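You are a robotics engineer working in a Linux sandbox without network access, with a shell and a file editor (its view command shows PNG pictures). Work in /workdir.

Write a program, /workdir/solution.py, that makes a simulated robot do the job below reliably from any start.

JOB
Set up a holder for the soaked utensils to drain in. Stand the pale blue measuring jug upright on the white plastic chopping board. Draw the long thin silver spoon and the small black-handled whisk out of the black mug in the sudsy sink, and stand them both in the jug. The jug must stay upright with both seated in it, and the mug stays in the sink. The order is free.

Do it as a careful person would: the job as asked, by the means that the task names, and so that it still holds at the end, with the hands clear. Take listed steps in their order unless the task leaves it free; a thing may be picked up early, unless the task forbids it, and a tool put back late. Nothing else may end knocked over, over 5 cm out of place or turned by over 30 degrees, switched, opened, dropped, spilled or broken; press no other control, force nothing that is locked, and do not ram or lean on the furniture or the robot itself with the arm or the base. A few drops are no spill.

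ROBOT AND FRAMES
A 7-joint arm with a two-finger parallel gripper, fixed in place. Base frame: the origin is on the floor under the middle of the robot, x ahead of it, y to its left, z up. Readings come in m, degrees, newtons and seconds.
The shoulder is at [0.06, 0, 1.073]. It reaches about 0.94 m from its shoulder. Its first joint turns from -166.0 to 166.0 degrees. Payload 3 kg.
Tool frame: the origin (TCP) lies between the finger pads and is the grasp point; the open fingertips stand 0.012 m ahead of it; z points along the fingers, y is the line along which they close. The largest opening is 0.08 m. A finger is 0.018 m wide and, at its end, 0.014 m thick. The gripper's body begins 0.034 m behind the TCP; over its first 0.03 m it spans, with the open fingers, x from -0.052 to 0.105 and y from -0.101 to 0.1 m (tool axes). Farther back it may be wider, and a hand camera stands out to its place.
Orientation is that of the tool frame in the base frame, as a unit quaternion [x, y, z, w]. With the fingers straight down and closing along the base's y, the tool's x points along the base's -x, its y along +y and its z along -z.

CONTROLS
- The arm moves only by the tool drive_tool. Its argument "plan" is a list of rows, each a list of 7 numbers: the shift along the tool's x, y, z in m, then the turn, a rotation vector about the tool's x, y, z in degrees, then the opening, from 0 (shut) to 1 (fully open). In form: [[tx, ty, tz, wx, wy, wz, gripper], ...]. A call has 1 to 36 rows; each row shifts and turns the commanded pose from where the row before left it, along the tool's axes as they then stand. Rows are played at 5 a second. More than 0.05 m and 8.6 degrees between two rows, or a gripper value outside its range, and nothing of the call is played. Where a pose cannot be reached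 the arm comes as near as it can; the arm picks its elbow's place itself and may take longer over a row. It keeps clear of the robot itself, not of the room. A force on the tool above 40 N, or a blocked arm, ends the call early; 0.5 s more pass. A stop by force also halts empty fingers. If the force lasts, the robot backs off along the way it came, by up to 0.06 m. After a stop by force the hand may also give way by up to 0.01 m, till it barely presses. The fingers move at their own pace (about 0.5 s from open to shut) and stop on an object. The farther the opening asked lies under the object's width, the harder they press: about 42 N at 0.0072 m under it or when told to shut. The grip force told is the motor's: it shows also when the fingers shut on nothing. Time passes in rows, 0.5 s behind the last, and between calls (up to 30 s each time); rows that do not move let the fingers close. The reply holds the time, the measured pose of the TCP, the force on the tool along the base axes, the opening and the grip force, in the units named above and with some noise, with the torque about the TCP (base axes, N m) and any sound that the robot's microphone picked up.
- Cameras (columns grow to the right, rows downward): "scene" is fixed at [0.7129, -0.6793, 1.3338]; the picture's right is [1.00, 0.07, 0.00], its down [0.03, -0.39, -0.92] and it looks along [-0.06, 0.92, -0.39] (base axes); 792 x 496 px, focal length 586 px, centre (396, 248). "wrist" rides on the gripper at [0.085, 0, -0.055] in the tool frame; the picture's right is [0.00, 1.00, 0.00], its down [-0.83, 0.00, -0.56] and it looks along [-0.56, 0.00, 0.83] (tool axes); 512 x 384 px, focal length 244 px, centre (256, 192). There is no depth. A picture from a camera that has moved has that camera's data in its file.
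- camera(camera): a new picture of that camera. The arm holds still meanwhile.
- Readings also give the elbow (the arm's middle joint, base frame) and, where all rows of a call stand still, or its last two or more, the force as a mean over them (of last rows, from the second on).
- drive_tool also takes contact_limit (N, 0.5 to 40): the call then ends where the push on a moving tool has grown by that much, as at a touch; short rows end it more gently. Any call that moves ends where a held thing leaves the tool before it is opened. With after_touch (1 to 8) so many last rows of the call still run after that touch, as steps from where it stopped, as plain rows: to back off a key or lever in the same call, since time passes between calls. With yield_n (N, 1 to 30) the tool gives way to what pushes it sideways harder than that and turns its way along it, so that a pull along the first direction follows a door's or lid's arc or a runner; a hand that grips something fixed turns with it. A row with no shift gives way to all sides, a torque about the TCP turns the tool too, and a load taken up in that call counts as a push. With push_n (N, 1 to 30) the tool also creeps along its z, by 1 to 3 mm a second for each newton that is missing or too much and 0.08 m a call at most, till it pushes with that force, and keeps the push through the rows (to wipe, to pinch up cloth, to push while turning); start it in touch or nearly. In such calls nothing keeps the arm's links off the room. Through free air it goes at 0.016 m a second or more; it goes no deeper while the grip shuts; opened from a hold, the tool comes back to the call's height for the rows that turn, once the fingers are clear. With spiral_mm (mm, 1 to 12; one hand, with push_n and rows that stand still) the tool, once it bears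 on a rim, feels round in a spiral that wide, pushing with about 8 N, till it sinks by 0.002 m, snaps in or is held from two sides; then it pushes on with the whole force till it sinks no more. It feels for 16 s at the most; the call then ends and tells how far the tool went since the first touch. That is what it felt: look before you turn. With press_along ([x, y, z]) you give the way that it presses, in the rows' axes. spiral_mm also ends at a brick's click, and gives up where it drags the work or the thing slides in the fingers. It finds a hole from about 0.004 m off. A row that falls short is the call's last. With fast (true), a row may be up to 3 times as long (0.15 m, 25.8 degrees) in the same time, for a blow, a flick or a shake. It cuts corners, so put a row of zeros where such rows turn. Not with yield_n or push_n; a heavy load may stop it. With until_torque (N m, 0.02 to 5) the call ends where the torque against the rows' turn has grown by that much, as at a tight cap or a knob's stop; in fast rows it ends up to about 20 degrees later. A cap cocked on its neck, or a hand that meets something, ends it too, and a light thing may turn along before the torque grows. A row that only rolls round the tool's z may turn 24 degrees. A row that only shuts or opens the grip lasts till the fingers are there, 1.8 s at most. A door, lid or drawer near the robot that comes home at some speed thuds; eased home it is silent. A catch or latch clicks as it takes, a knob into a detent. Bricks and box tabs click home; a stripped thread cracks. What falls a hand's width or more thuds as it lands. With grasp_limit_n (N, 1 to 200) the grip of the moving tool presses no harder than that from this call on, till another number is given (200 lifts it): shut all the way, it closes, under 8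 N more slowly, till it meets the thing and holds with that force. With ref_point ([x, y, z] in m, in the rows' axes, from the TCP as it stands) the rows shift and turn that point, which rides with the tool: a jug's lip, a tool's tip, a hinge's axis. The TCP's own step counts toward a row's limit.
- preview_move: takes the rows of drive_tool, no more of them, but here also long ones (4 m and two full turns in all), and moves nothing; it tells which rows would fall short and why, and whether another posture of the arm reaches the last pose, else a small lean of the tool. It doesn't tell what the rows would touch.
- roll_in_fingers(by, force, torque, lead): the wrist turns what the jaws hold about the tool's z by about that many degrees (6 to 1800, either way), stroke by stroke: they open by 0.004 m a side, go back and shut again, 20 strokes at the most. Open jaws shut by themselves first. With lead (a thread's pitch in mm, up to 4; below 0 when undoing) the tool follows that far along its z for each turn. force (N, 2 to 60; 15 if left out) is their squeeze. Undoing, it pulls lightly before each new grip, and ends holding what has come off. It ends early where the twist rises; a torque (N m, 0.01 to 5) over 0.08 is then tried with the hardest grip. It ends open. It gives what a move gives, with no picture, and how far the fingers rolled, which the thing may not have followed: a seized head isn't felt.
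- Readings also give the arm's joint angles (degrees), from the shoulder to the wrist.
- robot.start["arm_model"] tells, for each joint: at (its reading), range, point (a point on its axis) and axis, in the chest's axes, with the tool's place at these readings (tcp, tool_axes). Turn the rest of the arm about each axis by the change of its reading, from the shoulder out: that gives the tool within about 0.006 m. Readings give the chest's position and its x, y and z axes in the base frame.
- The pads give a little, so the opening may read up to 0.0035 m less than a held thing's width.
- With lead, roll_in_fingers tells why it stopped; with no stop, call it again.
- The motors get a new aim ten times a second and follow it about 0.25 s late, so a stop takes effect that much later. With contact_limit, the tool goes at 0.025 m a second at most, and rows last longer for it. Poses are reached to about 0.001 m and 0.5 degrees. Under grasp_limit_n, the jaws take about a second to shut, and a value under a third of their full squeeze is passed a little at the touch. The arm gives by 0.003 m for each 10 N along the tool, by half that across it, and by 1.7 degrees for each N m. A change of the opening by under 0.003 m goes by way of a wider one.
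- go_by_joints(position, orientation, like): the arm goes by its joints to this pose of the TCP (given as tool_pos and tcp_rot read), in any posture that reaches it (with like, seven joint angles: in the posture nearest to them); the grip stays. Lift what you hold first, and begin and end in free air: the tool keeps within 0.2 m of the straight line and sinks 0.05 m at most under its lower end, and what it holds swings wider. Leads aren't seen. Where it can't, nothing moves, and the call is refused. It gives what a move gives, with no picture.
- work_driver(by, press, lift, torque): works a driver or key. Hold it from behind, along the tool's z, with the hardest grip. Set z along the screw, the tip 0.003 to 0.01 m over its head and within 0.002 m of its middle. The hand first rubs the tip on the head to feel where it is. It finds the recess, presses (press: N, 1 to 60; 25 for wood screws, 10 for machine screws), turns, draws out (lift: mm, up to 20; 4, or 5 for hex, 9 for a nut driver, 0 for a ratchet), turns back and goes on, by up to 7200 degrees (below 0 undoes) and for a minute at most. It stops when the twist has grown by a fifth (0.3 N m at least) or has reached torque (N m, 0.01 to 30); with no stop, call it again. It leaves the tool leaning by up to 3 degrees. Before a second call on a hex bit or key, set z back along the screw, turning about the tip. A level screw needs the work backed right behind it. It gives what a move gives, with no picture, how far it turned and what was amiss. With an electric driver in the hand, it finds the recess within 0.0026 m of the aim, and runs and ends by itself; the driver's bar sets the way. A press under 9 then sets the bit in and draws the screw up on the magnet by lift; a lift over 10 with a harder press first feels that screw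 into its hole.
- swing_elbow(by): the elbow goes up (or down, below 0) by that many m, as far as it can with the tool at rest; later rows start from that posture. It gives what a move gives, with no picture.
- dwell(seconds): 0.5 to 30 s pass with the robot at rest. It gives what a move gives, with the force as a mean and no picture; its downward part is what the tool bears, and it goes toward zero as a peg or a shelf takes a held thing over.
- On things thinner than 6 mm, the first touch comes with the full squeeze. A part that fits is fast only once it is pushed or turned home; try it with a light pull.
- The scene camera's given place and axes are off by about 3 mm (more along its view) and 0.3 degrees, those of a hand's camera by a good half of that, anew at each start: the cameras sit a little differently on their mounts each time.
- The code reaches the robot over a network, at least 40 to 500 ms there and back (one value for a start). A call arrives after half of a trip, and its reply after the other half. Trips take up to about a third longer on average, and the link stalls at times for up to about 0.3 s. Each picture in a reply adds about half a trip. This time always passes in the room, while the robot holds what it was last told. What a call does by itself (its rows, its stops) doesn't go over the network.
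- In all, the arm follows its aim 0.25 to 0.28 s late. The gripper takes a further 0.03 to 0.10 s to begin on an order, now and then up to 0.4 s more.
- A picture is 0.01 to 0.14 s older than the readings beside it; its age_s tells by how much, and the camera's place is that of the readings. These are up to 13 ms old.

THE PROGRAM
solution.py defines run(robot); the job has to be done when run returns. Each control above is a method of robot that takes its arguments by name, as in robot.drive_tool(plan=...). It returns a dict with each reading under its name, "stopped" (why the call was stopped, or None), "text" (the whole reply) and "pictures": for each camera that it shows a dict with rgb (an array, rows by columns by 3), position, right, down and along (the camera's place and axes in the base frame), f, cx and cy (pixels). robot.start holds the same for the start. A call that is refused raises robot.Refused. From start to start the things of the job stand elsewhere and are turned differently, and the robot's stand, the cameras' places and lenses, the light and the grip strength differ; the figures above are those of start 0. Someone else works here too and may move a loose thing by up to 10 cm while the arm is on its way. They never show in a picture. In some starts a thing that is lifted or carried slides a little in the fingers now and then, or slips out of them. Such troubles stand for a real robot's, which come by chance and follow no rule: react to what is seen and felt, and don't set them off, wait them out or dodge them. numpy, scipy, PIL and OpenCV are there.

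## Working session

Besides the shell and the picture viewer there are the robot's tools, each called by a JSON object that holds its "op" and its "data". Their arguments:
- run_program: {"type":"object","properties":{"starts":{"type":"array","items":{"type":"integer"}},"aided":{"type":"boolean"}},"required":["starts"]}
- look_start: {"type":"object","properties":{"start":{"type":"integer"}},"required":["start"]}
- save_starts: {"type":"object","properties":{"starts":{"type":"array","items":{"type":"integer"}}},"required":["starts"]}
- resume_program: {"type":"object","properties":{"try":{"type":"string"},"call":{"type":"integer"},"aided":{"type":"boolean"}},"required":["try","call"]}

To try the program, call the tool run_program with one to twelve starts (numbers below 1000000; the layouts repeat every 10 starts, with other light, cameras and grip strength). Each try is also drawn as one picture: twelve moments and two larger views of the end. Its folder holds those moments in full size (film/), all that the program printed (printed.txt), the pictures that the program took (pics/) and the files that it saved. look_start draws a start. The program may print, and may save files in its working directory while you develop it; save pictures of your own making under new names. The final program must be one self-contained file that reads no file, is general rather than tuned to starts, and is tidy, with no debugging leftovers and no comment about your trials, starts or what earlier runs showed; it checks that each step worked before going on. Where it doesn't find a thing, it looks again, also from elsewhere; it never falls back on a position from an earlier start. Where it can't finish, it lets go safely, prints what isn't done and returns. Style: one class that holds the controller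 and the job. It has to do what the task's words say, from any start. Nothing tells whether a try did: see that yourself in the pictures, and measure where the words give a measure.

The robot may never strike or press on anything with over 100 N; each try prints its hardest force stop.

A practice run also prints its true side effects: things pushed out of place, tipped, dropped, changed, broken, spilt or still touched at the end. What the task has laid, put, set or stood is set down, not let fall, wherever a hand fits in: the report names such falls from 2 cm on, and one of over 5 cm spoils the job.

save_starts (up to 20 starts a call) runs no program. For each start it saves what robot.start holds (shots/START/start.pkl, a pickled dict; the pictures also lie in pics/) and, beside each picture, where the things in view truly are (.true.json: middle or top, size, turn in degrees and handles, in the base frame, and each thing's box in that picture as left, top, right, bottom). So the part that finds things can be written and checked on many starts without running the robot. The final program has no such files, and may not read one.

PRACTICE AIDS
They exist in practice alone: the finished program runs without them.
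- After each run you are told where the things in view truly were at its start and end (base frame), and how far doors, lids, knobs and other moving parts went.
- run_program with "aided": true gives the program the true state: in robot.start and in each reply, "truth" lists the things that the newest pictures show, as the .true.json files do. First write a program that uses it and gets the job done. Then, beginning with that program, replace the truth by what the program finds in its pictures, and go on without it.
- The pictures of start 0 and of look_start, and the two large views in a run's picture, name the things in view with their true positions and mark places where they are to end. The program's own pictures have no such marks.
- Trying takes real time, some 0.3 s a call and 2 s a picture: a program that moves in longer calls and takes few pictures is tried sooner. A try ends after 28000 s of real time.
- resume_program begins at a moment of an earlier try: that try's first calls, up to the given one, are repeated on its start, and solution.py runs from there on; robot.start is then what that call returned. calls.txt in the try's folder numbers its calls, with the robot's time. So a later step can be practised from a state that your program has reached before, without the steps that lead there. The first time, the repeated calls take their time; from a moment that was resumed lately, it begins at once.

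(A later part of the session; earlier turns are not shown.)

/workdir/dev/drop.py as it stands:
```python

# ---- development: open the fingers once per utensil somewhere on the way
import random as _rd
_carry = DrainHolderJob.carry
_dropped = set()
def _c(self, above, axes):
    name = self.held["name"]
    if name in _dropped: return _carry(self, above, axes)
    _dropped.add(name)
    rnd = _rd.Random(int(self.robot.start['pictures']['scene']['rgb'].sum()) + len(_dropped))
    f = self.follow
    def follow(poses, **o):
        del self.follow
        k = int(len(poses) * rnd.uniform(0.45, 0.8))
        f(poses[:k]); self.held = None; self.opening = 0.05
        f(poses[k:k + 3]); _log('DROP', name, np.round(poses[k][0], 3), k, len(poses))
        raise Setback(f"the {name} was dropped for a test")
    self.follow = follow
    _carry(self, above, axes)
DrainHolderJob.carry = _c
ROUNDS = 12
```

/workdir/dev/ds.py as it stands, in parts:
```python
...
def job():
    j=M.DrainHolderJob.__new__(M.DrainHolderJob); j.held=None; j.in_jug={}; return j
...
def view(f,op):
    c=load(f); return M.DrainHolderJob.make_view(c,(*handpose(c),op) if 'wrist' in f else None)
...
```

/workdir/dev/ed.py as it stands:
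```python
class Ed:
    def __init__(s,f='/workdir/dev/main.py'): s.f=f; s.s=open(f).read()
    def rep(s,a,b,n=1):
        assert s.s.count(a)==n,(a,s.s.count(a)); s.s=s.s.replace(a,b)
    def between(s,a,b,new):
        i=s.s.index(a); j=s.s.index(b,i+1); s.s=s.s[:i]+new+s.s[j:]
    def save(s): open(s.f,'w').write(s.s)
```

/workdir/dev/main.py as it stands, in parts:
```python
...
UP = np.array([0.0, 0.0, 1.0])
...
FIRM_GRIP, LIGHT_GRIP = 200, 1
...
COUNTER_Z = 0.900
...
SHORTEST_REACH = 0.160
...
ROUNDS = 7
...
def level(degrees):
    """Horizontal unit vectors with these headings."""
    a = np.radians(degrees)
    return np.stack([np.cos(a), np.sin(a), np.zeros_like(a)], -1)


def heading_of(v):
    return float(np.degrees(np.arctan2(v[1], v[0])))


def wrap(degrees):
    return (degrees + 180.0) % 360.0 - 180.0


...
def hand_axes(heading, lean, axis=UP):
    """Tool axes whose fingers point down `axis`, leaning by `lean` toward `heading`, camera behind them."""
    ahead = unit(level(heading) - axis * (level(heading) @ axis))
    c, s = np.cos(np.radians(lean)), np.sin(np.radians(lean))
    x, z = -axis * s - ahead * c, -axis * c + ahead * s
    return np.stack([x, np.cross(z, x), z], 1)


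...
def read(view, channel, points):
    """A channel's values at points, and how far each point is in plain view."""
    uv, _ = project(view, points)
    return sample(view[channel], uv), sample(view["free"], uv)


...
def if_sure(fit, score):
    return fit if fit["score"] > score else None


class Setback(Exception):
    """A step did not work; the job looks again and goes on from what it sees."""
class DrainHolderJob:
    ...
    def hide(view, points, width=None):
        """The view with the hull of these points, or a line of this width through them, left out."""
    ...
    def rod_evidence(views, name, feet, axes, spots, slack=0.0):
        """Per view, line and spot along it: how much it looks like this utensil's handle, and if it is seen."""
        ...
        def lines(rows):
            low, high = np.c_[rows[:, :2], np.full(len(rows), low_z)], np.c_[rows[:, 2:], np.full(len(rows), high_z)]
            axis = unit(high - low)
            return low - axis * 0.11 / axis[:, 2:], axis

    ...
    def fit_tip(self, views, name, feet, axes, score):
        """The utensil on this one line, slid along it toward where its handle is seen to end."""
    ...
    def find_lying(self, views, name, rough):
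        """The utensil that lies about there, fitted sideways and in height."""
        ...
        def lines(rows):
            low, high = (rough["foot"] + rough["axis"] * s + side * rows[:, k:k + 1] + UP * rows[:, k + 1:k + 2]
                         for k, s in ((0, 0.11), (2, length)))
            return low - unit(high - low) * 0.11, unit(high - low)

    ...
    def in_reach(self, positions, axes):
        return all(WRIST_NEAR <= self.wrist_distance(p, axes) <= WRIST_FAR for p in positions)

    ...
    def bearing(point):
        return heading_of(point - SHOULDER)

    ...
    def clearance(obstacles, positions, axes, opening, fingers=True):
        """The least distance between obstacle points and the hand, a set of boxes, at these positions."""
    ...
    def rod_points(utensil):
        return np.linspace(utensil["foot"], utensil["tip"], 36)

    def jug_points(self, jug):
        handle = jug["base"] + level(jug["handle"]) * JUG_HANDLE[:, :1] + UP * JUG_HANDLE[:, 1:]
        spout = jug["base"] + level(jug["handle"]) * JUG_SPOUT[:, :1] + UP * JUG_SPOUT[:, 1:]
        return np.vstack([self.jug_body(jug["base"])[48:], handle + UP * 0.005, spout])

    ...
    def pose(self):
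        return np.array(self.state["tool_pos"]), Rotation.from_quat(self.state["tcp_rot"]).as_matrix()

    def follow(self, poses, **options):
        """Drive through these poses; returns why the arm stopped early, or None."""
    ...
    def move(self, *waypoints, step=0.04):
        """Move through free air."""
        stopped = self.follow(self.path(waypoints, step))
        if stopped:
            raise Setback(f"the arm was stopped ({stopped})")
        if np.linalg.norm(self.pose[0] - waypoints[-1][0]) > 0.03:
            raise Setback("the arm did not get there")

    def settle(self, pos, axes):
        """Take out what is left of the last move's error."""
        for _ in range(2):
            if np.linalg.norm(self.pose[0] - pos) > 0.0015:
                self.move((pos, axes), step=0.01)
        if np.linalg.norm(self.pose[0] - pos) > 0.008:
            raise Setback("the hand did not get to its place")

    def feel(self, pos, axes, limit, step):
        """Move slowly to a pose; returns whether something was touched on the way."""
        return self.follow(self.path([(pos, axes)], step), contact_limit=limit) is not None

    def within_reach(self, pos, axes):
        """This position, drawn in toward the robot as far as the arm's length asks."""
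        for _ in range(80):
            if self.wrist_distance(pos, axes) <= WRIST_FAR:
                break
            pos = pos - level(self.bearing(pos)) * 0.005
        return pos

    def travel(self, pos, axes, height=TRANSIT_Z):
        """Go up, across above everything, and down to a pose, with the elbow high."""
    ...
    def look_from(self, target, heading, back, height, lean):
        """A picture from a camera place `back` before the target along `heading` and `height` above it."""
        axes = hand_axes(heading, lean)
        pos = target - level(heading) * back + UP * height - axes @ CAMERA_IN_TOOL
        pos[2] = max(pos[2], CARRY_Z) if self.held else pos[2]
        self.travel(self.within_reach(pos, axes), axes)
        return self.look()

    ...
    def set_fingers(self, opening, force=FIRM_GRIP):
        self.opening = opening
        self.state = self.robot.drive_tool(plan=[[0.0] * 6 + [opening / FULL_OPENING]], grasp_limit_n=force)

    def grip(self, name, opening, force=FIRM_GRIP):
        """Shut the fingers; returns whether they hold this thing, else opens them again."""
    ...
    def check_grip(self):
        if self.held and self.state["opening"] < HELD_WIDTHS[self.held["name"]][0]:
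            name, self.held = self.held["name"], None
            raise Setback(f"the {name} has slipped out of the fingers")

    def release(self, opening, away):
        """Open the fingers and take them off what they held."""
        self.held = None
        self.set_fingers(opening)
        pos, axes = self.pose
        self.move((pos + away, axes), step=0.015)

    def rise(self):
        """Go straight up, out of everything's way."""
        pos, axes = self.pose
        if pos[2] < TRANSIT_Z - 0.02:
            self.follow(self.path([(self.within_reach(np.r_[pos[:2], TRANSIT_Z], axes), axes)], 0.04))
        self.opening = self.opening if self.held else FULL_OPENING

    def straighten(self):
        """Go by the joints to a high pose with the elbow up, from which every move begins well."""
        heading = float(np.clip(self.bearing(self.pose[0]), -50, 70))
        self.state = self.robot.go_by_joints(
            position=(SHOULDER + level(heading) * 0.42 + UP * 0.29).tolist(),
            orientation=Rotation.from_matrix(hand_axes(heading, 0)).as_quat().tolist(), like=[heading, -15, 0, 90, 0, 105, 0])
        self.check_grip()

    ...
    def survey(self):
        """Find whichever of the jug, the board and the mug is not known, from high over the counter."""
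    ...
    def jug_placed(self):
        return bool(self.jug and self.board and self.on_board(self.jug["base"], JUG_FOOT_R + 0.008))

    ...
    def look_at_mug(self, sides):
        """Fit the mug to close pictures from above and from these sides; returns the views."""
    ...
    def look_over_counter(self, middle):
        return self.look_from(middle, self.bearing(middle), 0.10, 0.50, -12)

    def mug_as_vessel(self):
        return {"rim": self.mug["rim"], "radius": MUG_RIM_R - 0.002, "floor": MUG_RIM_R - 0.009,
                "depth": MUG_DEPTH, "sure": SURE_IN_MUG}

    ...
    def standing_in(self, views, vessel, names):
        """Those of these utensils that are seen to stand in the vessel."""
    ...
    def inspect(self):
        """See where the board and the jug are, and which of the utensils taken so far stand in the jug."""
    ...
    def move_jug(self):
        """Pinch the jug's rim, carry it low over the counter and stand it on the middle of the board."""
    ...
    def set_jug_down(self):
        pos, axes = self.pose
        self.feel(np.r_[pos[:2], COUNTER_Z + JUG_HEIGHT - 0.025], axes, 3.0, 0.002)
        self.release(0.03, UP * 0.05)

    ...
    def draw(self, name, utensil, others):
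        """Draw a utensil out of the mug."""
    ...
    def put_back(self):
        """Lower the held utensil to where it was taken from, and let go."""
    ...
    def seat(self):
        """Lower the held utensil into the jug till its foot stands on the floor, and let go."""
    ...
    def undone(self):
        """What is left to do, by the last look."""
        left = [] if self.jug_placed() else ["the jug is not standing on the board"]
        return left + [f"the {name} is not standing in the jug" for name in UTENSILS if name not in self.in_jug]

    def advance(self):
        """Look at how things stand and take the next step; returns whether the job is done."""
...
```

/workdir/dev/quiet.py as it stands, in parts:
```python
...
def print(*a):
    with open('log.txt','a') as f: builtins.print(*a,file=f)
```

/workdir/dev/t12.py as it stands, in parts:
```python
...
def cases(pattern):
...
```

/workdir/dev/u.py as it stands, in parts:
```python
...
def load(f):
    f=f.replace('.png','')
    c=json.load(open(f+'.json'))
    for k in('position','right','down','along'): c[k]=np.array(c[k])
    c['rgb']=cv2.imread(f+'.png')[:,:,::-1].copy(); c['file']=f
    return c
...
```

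View /tmp/m.png

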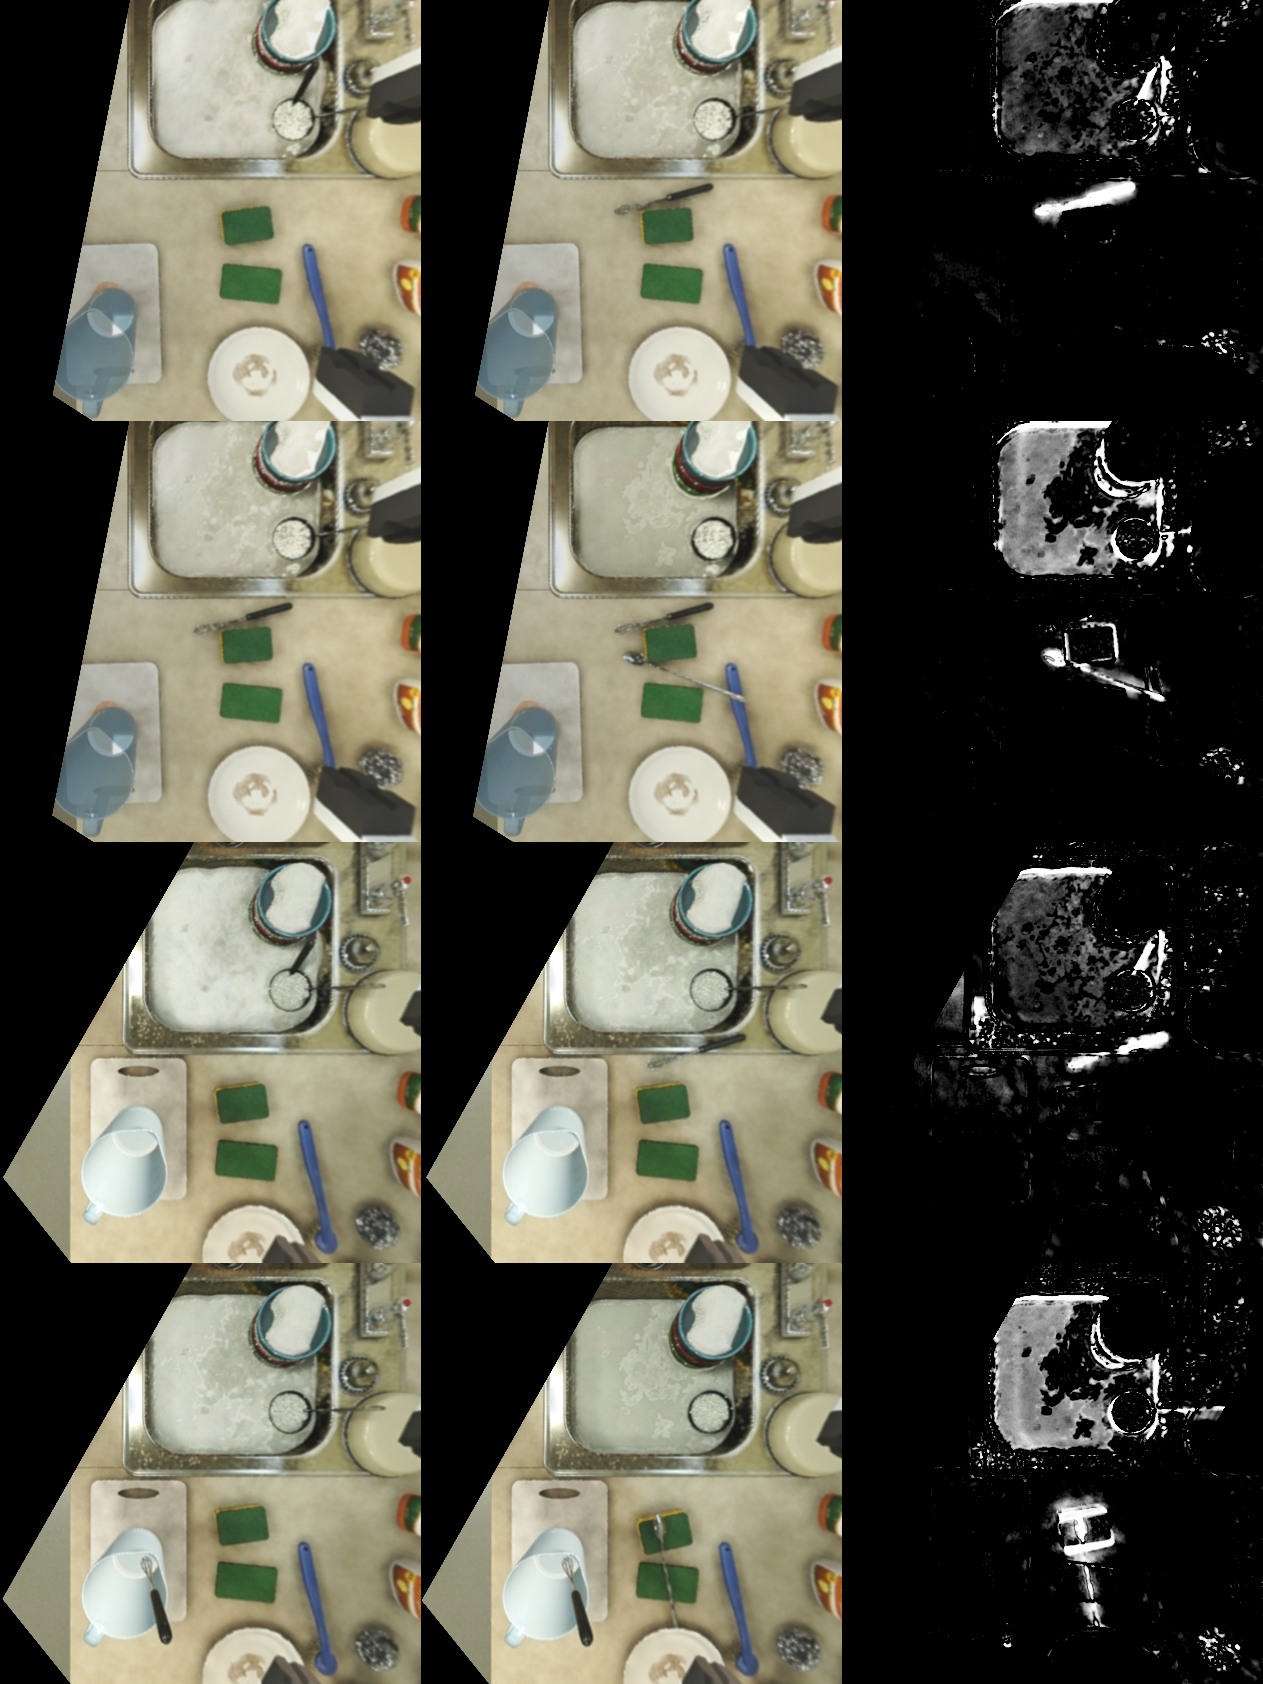

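```bash
cd /workdir/dev && python3 - <<'E'
from ed import Ed
e=Ed()
e.between("# Per utensil: its length","SHORTEST_REACH",'''# Per utensil: its length, its handle's length and radius, how far under the tip it is held, and how
# far the fingers open for it.
UTENSILS = {
    "whisk": {"length": 0.205, "handle": 0.100, "radius": 0.008, "hold": 0.028, "open": 0.036},
    "spoon": {"length": 0.252, "handle": 0.205, "radius": 0.003, "hold": 0.034, "open": 0.030},
}
''')
e.between('''    @staticmethod
    def find_fallen''','''    def find_lying''','''    def find_fallen(self, view, before, name, middle):
        """Where a handle with a head at one end lies newly on the counter round `middle`: its foot and axis."""
        shape, pitch, fits = UTENSILS[name], 0.006, []
        offsets, spots = np.arange(-0.38, 0.38, 0.002), np.arange(0.0, 0.76, pitch)
        to_middle = shape["length"] - shape["handle"] / 2
        for axis in level(np.arange(0, 180, 2.0)):
            feet = middle + UP * 0.008 + np.outer(offsets, np.cross(UP, axis)) - axis * 0.38
            points = feet[:, None] + axis * spots[:, None]
            (new, old), free = self.rod_evidence([view, before], name, feet, np.tile(axis, (len(feet), 1)), spots)
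            gain = np.maximum(new - cv2.dilate(old, np.ones((5, 1), np.uint8)), 0) * free[1]
            handle = cv2.blur(gain, (round(shape["handle"] / pitch), 1), borderType=cv2.BORDER_CONSTANT)
            change = np.abs(read(view, "light", points)[0] - read(before, "light", points)[0]) * free.min(0)
            head = cv2.blur(np.tanh(change / 0.3), (6, 9))
            for sense in (1, -1):
                scores = handle * (0.5 + np.roll(head, sense * round((to_middle - 0.025) / pitch), 1))
                best = np.unravel_index(np.argmax(scores), scores.shape)
                fits.append({"foot": points[best] - sense * axis * to_middle, "axis": sense * axis, "score": scores[best]})
        return max(fits, key=lambda fit: fit["score"])

''')
e.save()
E
cat > t13.py <<'E'
from t12 import *
import time
from multiprocessing import Pool
def one(x):
    d,n,b,a=x
    j=job(); B,A=view(*b),view(*a); c=load(a[0]); middle=np.r_[(c['position']+level(j.bearing(c['position']))*0.1)[:2],0.9]
    t=time.time(); r=j.find_fallen(A,B,n,middle); t=time.time()-t
    r0=j.find_fallen(B,A,n,middle)
    L=UTENSILS[n]['length']; s=np.cross(UP,r['axis'])*0.015
    im=draw(c,[np.linspace(r['foot']+s,r['foot']+s+r['axis']*L,20),np.linspace(r['foot']-s,r['foot']+s,8)],100,40,312,260,1.6)
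    print(d[-11:],n,np.round(r['foot'],3),np.round(r['axis'],2),'%.2f rev %.2f %.1fs'%(r['score'],r0['score'],t))
    return im
if __name__=='__main__':
    cv2.setNumThreads(1)
    with Pool(2) as p: ims=p.map(one,cases(sys.argv[1]))
    while len(ims)%4: ims.append(ims[0]*0)
    cv2.imwrite('/tmp/m.png',np.vstack([np.hstack(ims[i:i+4]) for i in range(0,len(ims),4)]))
E
python3 t13.py '014_*'
```

```text
014_start21 whisk [0.573 0.112 0.908] [ 0.96 -0.28 -0.  ] 0.89 rev 0.43 6.0s
014_start23 whisk [0.608 0.315 0.908] [ 0.96 -0.28 -0.  ] 0.89 rev 0.38 5.9s
014_start21 spoon [0.604 0.158 0.908] [0.94 0.34 0.  ] 0.68 rev 0.20 6.9s
014_start23 spoon [0.619 0.341 0.908] [0.17 0.98 0.  ] 0.78 rev 0.31 6.8s
```

View /tmp/m.png

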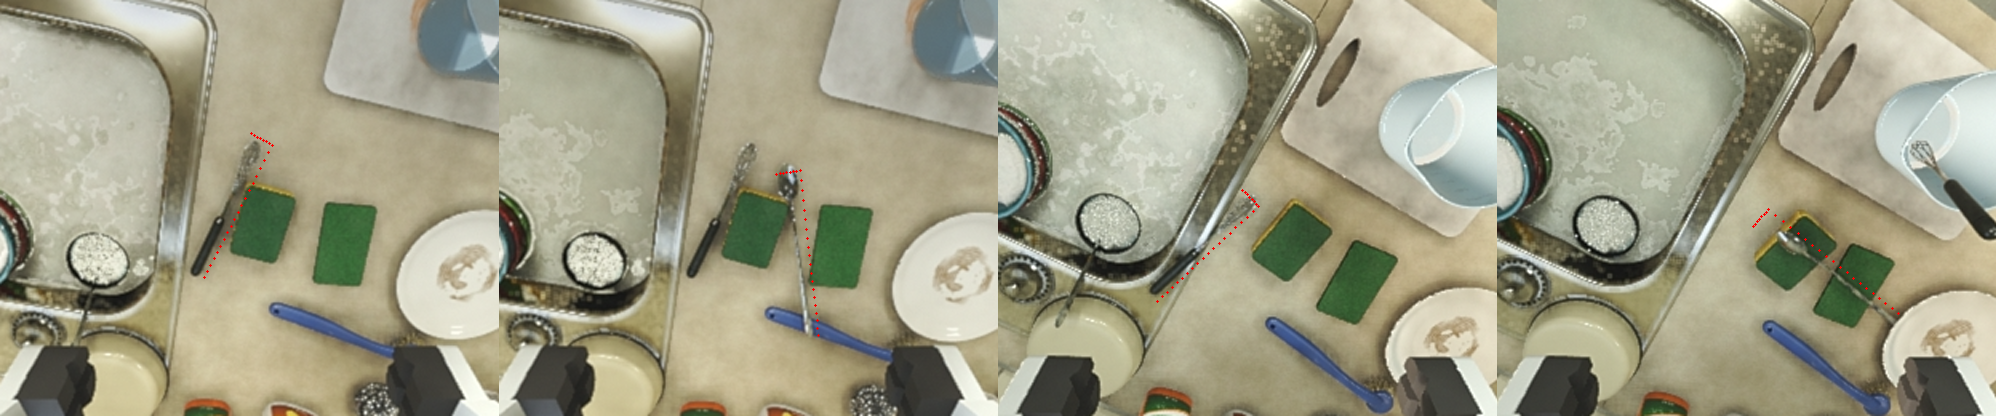

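```bash
cd /workdir/dev && python3 - <<'E'
from ed import Ed
e=Ed()
e.rep('''        return self.fit_tip(views, name, *lines(best[None]), score)

    def measure_held''','''        fit = self.fit_tip(views, name, *lines(best[None]), score)
        return self.fit_tip(views, name, fit["foot"][None], fit["axis"][None], score)

    def measure_held''')
e.between('''    def plan_pick(self''','''    def put_back''','''    def search_counter(self, name):
        """The utensil, if it has fallen and lies between the mug and the jug."""
        middle, before = self.before[name]
        view = self.look_over_counter(middle)
        for other in self.in_jug.values():
            view = self.hide(view, self.rod_points(other), 0.03)
        rough = if_sure(self.find_fallen(view, before, name, middle), 0.3)
        if not rough:
            return None
        spot = rough["foot"] + rough["axis"] * 0.7 * UTENSILS[name]["length"]
        views = [self.look_from(spot + np.cross(UP, rough["axis"]) * side, self.bearing(spot), 0.08, 0.33, -8)
                 for side in (0.09, 0.0, -0.09)]
        utensil = if_sure(self.find_lying(views, name, rough), SURE_ON_COUNTER)
        return utensil if utensil and abs(utensil["axis"][2]) < 0.3 and utensil["tip"][2] > COUNTER_Z - 0.01 else None

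    def plan_pick(self, name, utensil):
        """A grasp from above on a lying utensil, as near its tip as the arm reaches, away from spots that failed."""
        obstacles = np.vstack([self.jug_points(self.jug), *(self.rod_points(other) for other in self.in_jug.values())])
        options = []
        for reach in np.arange(0.06, UTENSILS[name]["length"] - 0.017, 0.005):
            pos = utensil["foot"] + utensil["axis"] * reach
            pos[2] = max(pos[2] + 0.002, COUNTER_Z + 0.011)
            way = [pos + UP * z for z in (0.0, 0.05, 0.1)]
            for heading in heading_of(utensil["axis"]) + np.array([0.0, 180.0]):
                swing = abs(wrap(heading - self.bearing(pos)))
                for lean in (0, 6, 12):
                    axes = hand_axes(heading, lean)
                    if swing < 100 and self.in_reach(way, axes) and self.clearance(obstacles, way, axes, 0.03) > 0.008:
                        merit = sum(min(np.linalg.norm(pos - spot), 0.03) for spot in self.failed_picks)
                        merit += 0.035 * (reach >= SHORTEST_REACH) + 0.1 * reach - 3e-4 * lean - 1e-5 * swing
                        options.append((merit, pos, axes, reach))
        if not options:
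            raise Setback(f"the {name} lies where the hand cannot get at it")
        return max(options, key=lambda option: option[0])[1:]

    def pick_up(self, name, utensil):
        """Take up a lying utensil; one that cannot be held near its tip is first laid nearer the robot."""
        pos, axes, reach = self.plan_pick(name, utensil)
        self.opening = 2 * UTENSILS[name]["radius"] + 0.016
        self.travel(pos + UP * 0.1, axes)
        self.settle(pos + UP * 0.1, axes)
        self.feel(pos, axes, 3.0, 0.004)
        force = LIGHT_GRIP if reach >= SHORTEST_REACH else FIRM_GRIP
        if self.pose[0][2] > pos[2] + 0.007 or not self.grip(name, self.opening, force):
            self.failed_picks.append(pos)
            raise Setback(f"the fingers did not get round the {name}")
        self.held.update(angle=32.0 if axes[:, 0] @ utensil["axis"] < 0 else 18.0, reach=reach, source=self.pose)
        if reach >= SHORTEST_REACH:
            return self.swing_upright(utensil)
        nearer = np.r_[pos[:2], COUNTER_Z + 0.011] - level(self.bearing(pos)) * (SHORTEST_REACH + 0.04 - reach)
        self.move((pos + UP * 0.04, axes), (np.r_[nearer[:2], pos[2] + 0.04], axes), step=0.01)
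        self.feel(nearer, axes, 2.0, 0.002)
        self.release(2 * UTENSILS[name]["radius"] + 0.016, UP * 0.05)
        raise Setback(f"the {name} has been laid nearer")

    def swing_upright(self, utensil):
        """Raise the lightly held handle about the utensil's foot till it hangs upright, then hold it firmly."""
        axes, reach, foot = self.pose[1], self.held["reach"], utensil["foot"]
        flat = level(heading_of(utensil["axis"]))
        arc = np.arange(np.arcsin(utensil["axis"][2]) + 0.07, np.pi / 2, 0.07)
        for angle in arc[np.linalg.norm((foot - self.jug["base"])[:2]) < 0.2:][:0]:
            pass
        self.follow([(foot + (flat * np.cos(a) + UP * np.sin(a)) * reach, axes) for a in arc])
        self.move((foot + UP * (reach + 0.02), hand_axes(heading_of(-axes[:, 0]), 35)), step=0.005)
        self.set_fingers(0.0)
        self.check_grip()

    def fetch(self, name):
        """Take a utensil from the mug, or from the counter if it has fallen there."""
        self.tries[name] += 1
        if name in self.drawn:
            lying = self.search_counter(name)
            if lying:
                return self.pick_up(name, lying)
        else:
            middle = np.r_[(self.mug["rim"] + self.jug["base"])[:2] / 2, COUNTER_Z]
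            self.before[name] = (middle, self.look_over_counter(middle))
        for sides in ((42, 0, -42), (-22, 22)):
            standing = self.standing_in(self.look_at_mug(sides), self.mug_as_vessel(), set(UTENSILS) - set(self.in_jug))
            if name in standing:
                return self.draw(name, standing.pop(name), list(standing.values()))
        self.tries[name] += 2
        raise Setback(f"the {name} is not to be seen")

''')
e.rep('''        for angle in arc[np.linalg.norm((foot - self.jug["base"])[:2]) < 0.2:][:0]:
            pass
''','')
e.rep('''        self.drawn, self.lost = set(), set()
        self.misses = dict.fromkeys(UTENSILS, 0)
''','''        self.drawn = set()
        self.tries = dict.fromkeys(UTENSILS, 0)
''')
e.rep("self.drawn - self.lost - (","self.drawn - (")
e.rep('''SURE_IN_JUG = {"whisk": 0.5, "spoon": 0.28}
''','''SURE_IN_JUG = {"whisk": 0.5, "spoon": 0.28}
SURE_ON_COUNTER = 0.45
''')
e.rep("ROUNDS = 7\n","# How often the job looks and acts at most, and how often it goes for one utensil.\nROUNDS, TRIES = 24, 8\n")
e.rep("self.feel(pos - UP * 0.012, axes, 2.5, 0.002)","self.feel(pos - UP * 0.03, axes, 2.5, 0.002)")
e.between('''    def advance(self):''','''def run(robot)''','''    def advance(self):
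        """Look at how things stand and take the next step; returns whether there was one to take."""
        if not (self.jug and self.board and self.mug):
            self.survey()
        self.inspect()
        wanted = [name for name in UTENSILS if name not in self.in_jug and self.tries[name] < TRIES]
        if self.held:
            self.seat()
        elif not self.jug_placed():
            self.move_jug()
        elif wanted:
            self.fetch(min(wanted, key=lambda name: self.tries[name] // 3))
            self.seat()
        else:
            return False
        return True

    def let_go(self):
        """Put down whatever is still held, and take the hand clear."""
        for _ in range(3):
            try:
                if self.held:
                    self.set_jug_down() if self.held["name"] == "jug" else self.put_back()
                return self.rise()
            except (Setback, self.robot.Refused) as trouble:
                print(f"Letting go was held up, as {trouble}.")

    def run(self):
        afresh = True
        for _ in range(ROUNDS):
            try:
                if self.held and self.held["name"] == "jug":
                    self.set_jug_down()
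                self.rise()
                if afresh:
                    afresh = False
                    self.straighten()
                if not self.advance():
                    break
            except (Setback, self.robot.Refused) as trouble:
                print(f"Looking again, as {trouble}.")
                afresh = not isinstance(trouble, self.robot.Refused)
        self.let_go()
        left = self.undone()
        print(f"Not done: {'; '.join(left)}." if left else "Done: the jug stands on the board with the whisk and the spoon in it.")


''')
e.save()
E
sed -i '/^ROUNDS/d' drop.py; echo "ROUNDS = 12" >> drop.py; cat main.py trace.py drop.py > ../solution.py; sed -n '/def carry/,/def seat/p' main.py
```

```text
    def carry(self, above, axes):
        """Take the held utensil to this pose over the jug, its foot passing above whatever stands there."""
        start, base = self.pose[0], self.jug["base"]
        height = max([above[2]] + [other["tip"][2] + 0.02 + self.held["reach"] for other in self.in_jug.values()])
        waypoints = [(np.r_[above[:2], height], axes), (above, axes)]
        if np.linalg.norm((start - base)[:2]) > 0.3:
            waypoints.insert(0, (np.r_[above[:2] + unit((start - above)[:2]) * 0.16, height], axes))
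        else:
            waypoints.insert(0, (np.r_[start[:2], height], self.pose[1]))
        self.move(*waypoints, step=0.03)

    def seat(self):
```

```bash
cd /workdir/dev && python3 - <<'E'
from ed import Ed
e=Ed()
e.rep("return self.swing_upright(utensil)","return self.swing_upright()")
e.between("    def swing_upright","    def fetch",'''    def swing_upright(self):
        """Raise the lightly held handle till the utensil hangs from it, then hold it firmly."""
        pos, axes = self.pose
        top = self.within_reach(pos + UP * (self.held["reach"] + 0.07), axes)
        self.move((top, axes), (top, hand_axes(heading_of(-axes[:, 0]), 35)), step=0.012)
        self.set_fingers(0.0)
        self.check_grip()

''')
e.save()
E
cat main.py trace.py drop.py > ../solution.py; cat > summ2.py <<'E'
import sys,re,glob
for d in sorted(glob.glob('/workdir/runs/'+sys.argv[1]+'*')):
    print(d.split('/')[-1]); zs=None
    for l in open(d+'/log.txt'):
        sc=re.search(r'score=([-\d.e]+)',l)
        if 'DROP' in l: print('\n  DROP',l.split()[1],end=' ')
        elif 'find_fallen' in l: print('ff%.2f'%float(sc.group(1)),end=' ')
        elif 'find_lying' in l: print('fl%.2f'%float(sc.group(1)),'z',*[x[:5] for x in re.findall(r'(?:foot|tip)=\[.*?, .*?, (.*?)\]',l)],end=' ')
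        elif 'plan_pick' in l and 'RAISED' not in l: print('reach',l.split(')')[0].split()[-1],end=' ')
        elif 'measure_held' in l: print('m'+l.split('->')[1].split('[')[0].strip(),end=' ')
        elif 'plan_seat' in l and 'RAISED' not in l: zs=float(re.findall(r'\(\[.*?, .*?, (.*?)\]',l)[0])
        elif "'contact_limit': 2.5" in l:
            z=float(re.findall(r' t [\d.]+ \[.*?, .*?, (.*?)\]',l)[0]); st='stopped' in l
            if zs and (st or z<zs): print(f"dz={1000*(z-zs):.0f}{'c' if st else ''}",end=' ')
        elif 'advance RAISED' in l and 'test' not in l: print('!'+l.split('Setback')[-1][6:40].strip(),end=' ')
        if 'heard' in l: print('<'+l.split('heard:')[1].strip("'] \n")[:20]+'>',end=' ')
    print()
E
```

```text
(no output)
```

{"op": "run_program", "data": {"starts": [20,21,22,24,25,27]}}

```text
start 20: the program ran to its end; ended at 691 s after 447 calls; force stops 0; side effects: whisk was dropped, not set down; picture: runs/015_start20/film.png
truly, at the start (base frame, m): measuring jug middle [0.519, 0.529, 0.972], turned 37.0 degrees; plastic board middle [0.5, 0.235, 0.905], turned 103.0 degrees; long spoon middle [0.907, -0.096, 0.87], turned -158.0 degrees; jug top [0.507, 0.52, 0.904], turned 37.0 degrees; small whisk middle [0.863, -0.128, 0.845], turned 84.0 degrees
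truly, at the end (base frame, m): measuring jug middle [0.514, 0.238, 0.983], turned 17.0 degrees; plastic board middle [0.5, 0.235, 0.905], turned 103.0 degrees; long spoon middle [0.546, 0.25, 1.034], turned -148.0 degrees; jug top [0.5, 0.233, 0.915], turned 17.0 degrees; small whisk middle [0.704, 0.117, 0.936], turned -164.0 degrees; sponge middle [0.729, 0.136, 0.916]; scouring pad middle [0.745, 0.255, 0.905]
truly, parts that move: top kitchen drawer slides from 0 (shut) to 475 (open) mm: 0 at the start, 0 to 0 on the way, 0 at the end; second kitchen drawer slides from 0 (shut) to 475 (open) mm: 0 at the start, 0 to 0 on the way, 0 at the end; hot tap turns from 0 (shut) to 80 (open) degrees: 0 at the start, 0 to 0 on the way, 0 at the end; tap spout turns from -50 (shut) to 50 (open) degrees: 50 at the start, 50 to 50 on the way, 50 at the end; cold tap turns from 0 (shut) to 80 (open) degrees: 0 at the start, 0 to 0 on the way, 0 at the end; spray bottle trigger turns from 0 (shut) to 20 (open) degrees: -0 at the start, -0 to -0 on the way, -0 at the end
Looking again, as the whisk was dropped for a test.
Looking again, as the whisk is not to be seen.
Looking again, as the spoon was dropped for a test.
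Looking again, as the spoon is not to be seen.
Looking again, as the fingers did not get round the whisk.
Looking again, as the whisk is not to be seen.
Looking again, as the fingers did not get round the spoon.
Looking again, as the fingers did not get round the spoon.
Looking again, as the spoon has slipped out of the fingers.
Not done: the whisk is not standing in the jug.

start 21: the program ran to its end; ended at 486 s after 268 calls; force stops 0; side effects: scourer was pushed out of place; whisk was dropped, not set down; long spoon was dropped, not set down; picture: runs/015_start21/film.png
truly, at the start (base frame, m): measuring jug middle [0.411, 0.747, 0.972], turned 121.0 degrees; plastic board middle [0.416, 0.314, 0.905], turned 88.0 degrees; long spoon middle [0.857, -0.096, 0.87], turned -158.0 degrees; small whisk middle [0.813, -0.129, 0.845], turned 84.0 degrees; sponge middle [0.68, 0.135, 0.916]; scouring pad middle [0.695, 0.255, 0.905]
truly, at the end (base frame, m): measuring jug middle [0.414, 0.325, 0.983], turned 96.0 degrees; plastic board middle [0.416, 0.314, 0.905], turned 88.0 degrees; long spoon middle [0.465, 0.313, 1.037], turned -179.0 degrees; small whisk middle [0.417, 0.353, 1.017], turned -92.0 degrees
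truly, parts that move: top kitchen drawer slides from 0 (shut) to 475 (open) mm: 0 at the start, 0 to 0 on the way, 0 at the end; hot tap turns from 0 (shut) to 80 (open) degrees: 0 at the start, 0 to 0 on the way, 0 at the end; tap spout turns from -50 (shut) to 50 (open) degrees: 50 at the start, 50 to 50 on the way, 50 at the end; cold tap turns from 0 (shut) to 80 (open) degrees: 0 at the start, 0 to 0 on the way, 0 at the end; spray bottle trigger turns from 0 (shut) to 20 (open) degrees: -0 at the start, -0 to -0 on the way, -0 at the end; second kitchen drawer slides from 0 (shut) to 475 (open) mm: 0 at the start, 0 to 0 on the way, 0 at the end
Looking again, as the whisk was dropped for a test.
Looking again, as the whisk has slipped out of the fingers.
Looking again, as the whisk has slipped out of the fingers.
Looking again, as the spoon was dropped for a test.
Done: the jug stands on the board with the whisk and the spoon in it.

start 22: the program ran to its end; ended at 929 s after 452 calls; force stops 0; side effects: long spoon was dropped, not set down; whisk was dropped, not set down; picture: runs/015_start22/film.png
truly, at the start (base frame, m): measuring jug middle [0.495, 0.605, 0.972], turned -21.0 degrees; plastic board middle [0.499, 0.216, 0.905], turned 180.0 degrees; long spoon middle [0.907, -0.096, 0.87], turned -158.0 degrees; small whisk middle [0.863, -0.128, 0.845], turned 84.0 degrees
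truly, at the end (base frame, m): measuring jug middle [0.507, 0.202, 0.983], turned -51.0 degrees; plastic board middle [0.499, 0.216, 0.905], turned 180.0 degrees; long spoon middle [0.797, 0.054, 0.905], turned -178.0 degrees; sponge middle [0.729, 0.136, 0.916]; scouring pad middle [0.745, 0.255, 0.905]; washing-up liquid middle [1.075, 0.115, 1.012], turned -82.0 degrees; enamel dish middle [1.029, -0.04, 0.925], turned -70.0 degrees; spray bottle trigger middle [1.074, 0.295, 1.125], turned to -0.0 degrees (shut 0.0, open 20.0)
truly, parts that move: top kitchen drawer slides from 0 (shut) to 475 (open) mm: 0 at the start, 0 to 0 on the way, 0 at the end; second kitchen drawer slides from 0 (shut) to 475 (open) mm: 0 at the start, 0 to 0 on the way, 0 at the end; hot tap turns from 0 (shut) to 80 (open) degrees: 0 at the start, 0 to 0 on the way, 0 at the end; tap spout turns from -50 (shut) to 50 (open) degrees: 50 at the start, 50 to 50 on the way, 50 at the end; cold tap turns from 0 (shut) to 80 (open) degrees: 0 at the start, 0 to 0 on the way, 0 at the end; spray bottle trigger turns from 0 (shut) to 20 (open) degrees: -0 at the start, -0 to -0 on the way, -0 at the end
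Looking again, as the whisk was dropped for a test.
Looking again, as the whisk is not to be seen.
Looking again, as the spoon was dropped for a test.
Looking again, as the spoon has been laid nearer.
Looking again, as the spoon has slipped out of the fingers.
Looking again, as the whisk is not to be seen.
Looking again, as the fingers did not get round the spoon.
Looking again, as the fingers did not get round the spoon.
Looking again, as the fingers did not get round the spoon.
Looking again, as the whisk is not to be seen.
Looking again, as the fingers did not get round the spoon.
Not done: the whisk is not standing in the jug; the spoon is not standing in the jug.

start 24: the program ran to its end; ended at 802 s after 402 calls; force stops 0; side effects: long spoon was dropped, not set down; picture: runs/015_start24/film.png
truly, at the start (base frame, m): measuring jug middle [0.341, 0.752, 0.972], turned -2.0 degrees; plastic board middle [0.343, 0.552, 0.905], turned -177.0 degrees; long spoon middle [0.757, 0.204, 0.87], turned -158.0 degrees; jug top [0.326, 0.753, 0.904], turned -2.0 degrees; small whisk middle [0.713, 0.171, 0.845], turned 84.0 degrees
truly, at the end (base frame, m): measuring jug middle [0.359, 0.552, 0.983], turned -13.0 degrees; plastic board middle [0.343, 0.552, 0.905], turned -177.0 degrees; long spoon middle [0.602, 0.56, 0.913], turned -137.0 degrees; small whisk middle [0.565, 0.514, 0.915], turned 177.0 degrees; sponge middle [0.581, 0.435, 0.916]; scouring pad middle [0.595, 0.554, 0.905]; dish brush middle [0.725, 0.6, 0.92], turned 82.0 degrees; spray bottle trigger middle [0.925, 0.595, 1.125], turned to -0.0 degrees (shut 0.0, open 20.0); side plate middle [0.605, 0.735, 0.91], turned -90.0 degrees
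truly, parts that move: top kitchen drawer slides from 0 (shut) to 475 (open) mm: 0 at the start, 0 to 0 on the way, 0 at the end; second kitchen drawer slides from 0 (shut) to 475 (open) mm: 0 at the start, 0 to 0 on the way, 0 at the end; hot tap turns from 0 (shut) to 80 (open) degrees: 0 at the start, 0 to 0 on the way, 0 at the end; tap spout turns from -50 (shut) to 50 (open) degrees: 50 at the start, 50 to 50 on the way, 50 at the end; cold tap turns from 0 (shut) to 80 (open) degrees: 0 at the start, 0 to 0 on the way, 0 at the end; spray bottle trigger turns from 0 (shut) to 20 (open) degrees: -0 at the start, -0 to -0 on the way, -0 at the end
Looking again, as the whisk was dropped for a test.
Looking again, as the fingers did not get round the whisk.
Looking again, as the fingers did not get round the whisk.
Looking again, as the spoon was dropped for a test.
Looking again, as the spoon is not to be seen.
Looking again, as the whisk has slipped out of the fingers.
Looking again, as the fingers did not get round the whisk.
Looking again, as the fingers did not get round the whisk.
Looking again, as the fingers did not get round the spoon.
Looking again, as the fingers did not get round the spoon.
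Looking again, as the fingers did not get round the whisk.
Not done: the whisk is not standing in the jug; the spoon is not standing in the jug.

start 25: the program ran to its end; ended at 701 s after 389 calls; force stops 0; side effects: whisk was dropped, not set down; long spoon was dropped, not set down; picture: runs/015_start25/film.png
truly, at the start (base frame, m): measuring jug middle [0.497, 0.507, 0.972], turned 94.0 degrees; plastic board middle [0.532, 0.231, 0.905], turned -97.0 degrees; long spoon middle [0.907, -0.096, 0.87], turned -158.0 degrees; small whisk middle [0.863, -0.128, 0.845], turned 84.0 degrees
truly, at the end (base frame, m): measuring jug middle [0.536, 0.246, 0.983], turned 70.0 degrees; plastic board middle [0.532, 0.231, 0.905], turned -97.0 degrees; long spoon middle [0.571, 0.219, 1.033], turned -178.0 degrees; sponge middle [0.729, 0.132, 0.916]; scouring pad middle [0.745, 0.255, 0.905]
truly, parts that move: top kitchen drawer slides from 0 (shut) to 475 (open) mm: 0 at the start, 0 to 0 on the way, 0 at the end; second kitchen drawer slides from 0 (shut) to 475 (open) mm: 0 at the start, 0 to 0 on the way, 0 at the end; hot tap turns from 0 (shut) to 80 (open) degrees: 0 at the start, 0 to 0 on the way, 0 at the end; tap spout turns from -50 (shut) to 50 (open) degrees: 50 at the start, 50 to 50 on the way, 50 at the end; cold tap turns from 0 (shut) to 80 (open) degrees: 0 at the start, 0 to 0 on the way, 0 at the end; spray bottle trigger turns from 0 (shut) to 20 (open) degrees: -0 at the start, -0 to -0 on the way, -0 at the end
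Looking again, as the whisk was dropped for a test.
Looking again, as the whisk is not to be seen.
Looking again, as the spoon was dropped for a test.
Looking again, as the spoon is not to be seen.
Looking again, as the whisk is not to be seen.
Looking again, as the fingers did not get round the spoon.
Looking again, as the whisk is not to be seen.
Not done: the whisk is not standing in the jug.

start 27: the program ran to its end; ended at 728 s after 423 calls; force stops 0; side effects: long spoon was dropped, not set down; picture: runs/015_start27/film.png
truly, at the start (base frame, m): measuring jug middle [0.782, 0.035, 0.972], turned 154.0 degrees; plastic board middle [0.476, -0.199, 0.905], turned -124.0 degrees; long spoon middle [0.538, -0.745, 0.87], turned 157.0 degrees; small whisk middle [0.484, -0.736, 0.845], turned 39.0 degrees
truly, at the end (base frame, m): measuring jug middle [0.469, -0.19, 0.983], turned 128.0 degrees; plastic board middle [0.476, -0.199, 0.905], turned -124.0 degrees; long spoon middle [0.616, -0.607, 0.906], turned 125.0 degrees; sponge middle [0.576, -0.456, 0.916]; scouring pad middle [0.672, -0.382, 0.905]
truly, parts that move: top kitchen drawer slides from 0 (shut) to 475 (open) mm: 0 at the start, 0 to 0 on the way, 0 at the end; second kitchen drawer slides from 0 (shut) to 475 (open) mm: 0 at the start, 0 to 0 on the way, 0 at the end; hot tap turns from 0 (shut) to 80 (open) degrees: 0 at the start, 0 to 0 on the way, 0 at the end; tap spout turns from -50 (shut) to 50 (open) degrees: 50 at the start, 50 to 50 on the way, 50 at the end; cold tap turns from 0 (shut) to 80 (open) degrees: 0 at the start, 0 to 0 on the way, 0 at the end; spray bottle trigger turns from 0 (shut) to 20 (open) degrees: -0 at the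 start, -0 to -0 on the way, -0 at the end
Looking again, as the whisk was dropped for a test.
Looking again, as the whisk has slipped out of the fingers.
Looking again, as the whisk is not to be seen.
Looking again, as the spoon was dropped for a test.
Looking again, as the fingers did not get round the spoon.
Looking again, as the spoon is not to be seen.
Looking again, as the whisk is not to be seen.
Looking again, as the fingers did not get round the spoon.
Looking again, as the spoon is not to be seen.
Not done: the whisk is not standing in the jug; the spoon is not standing in the jug.
```

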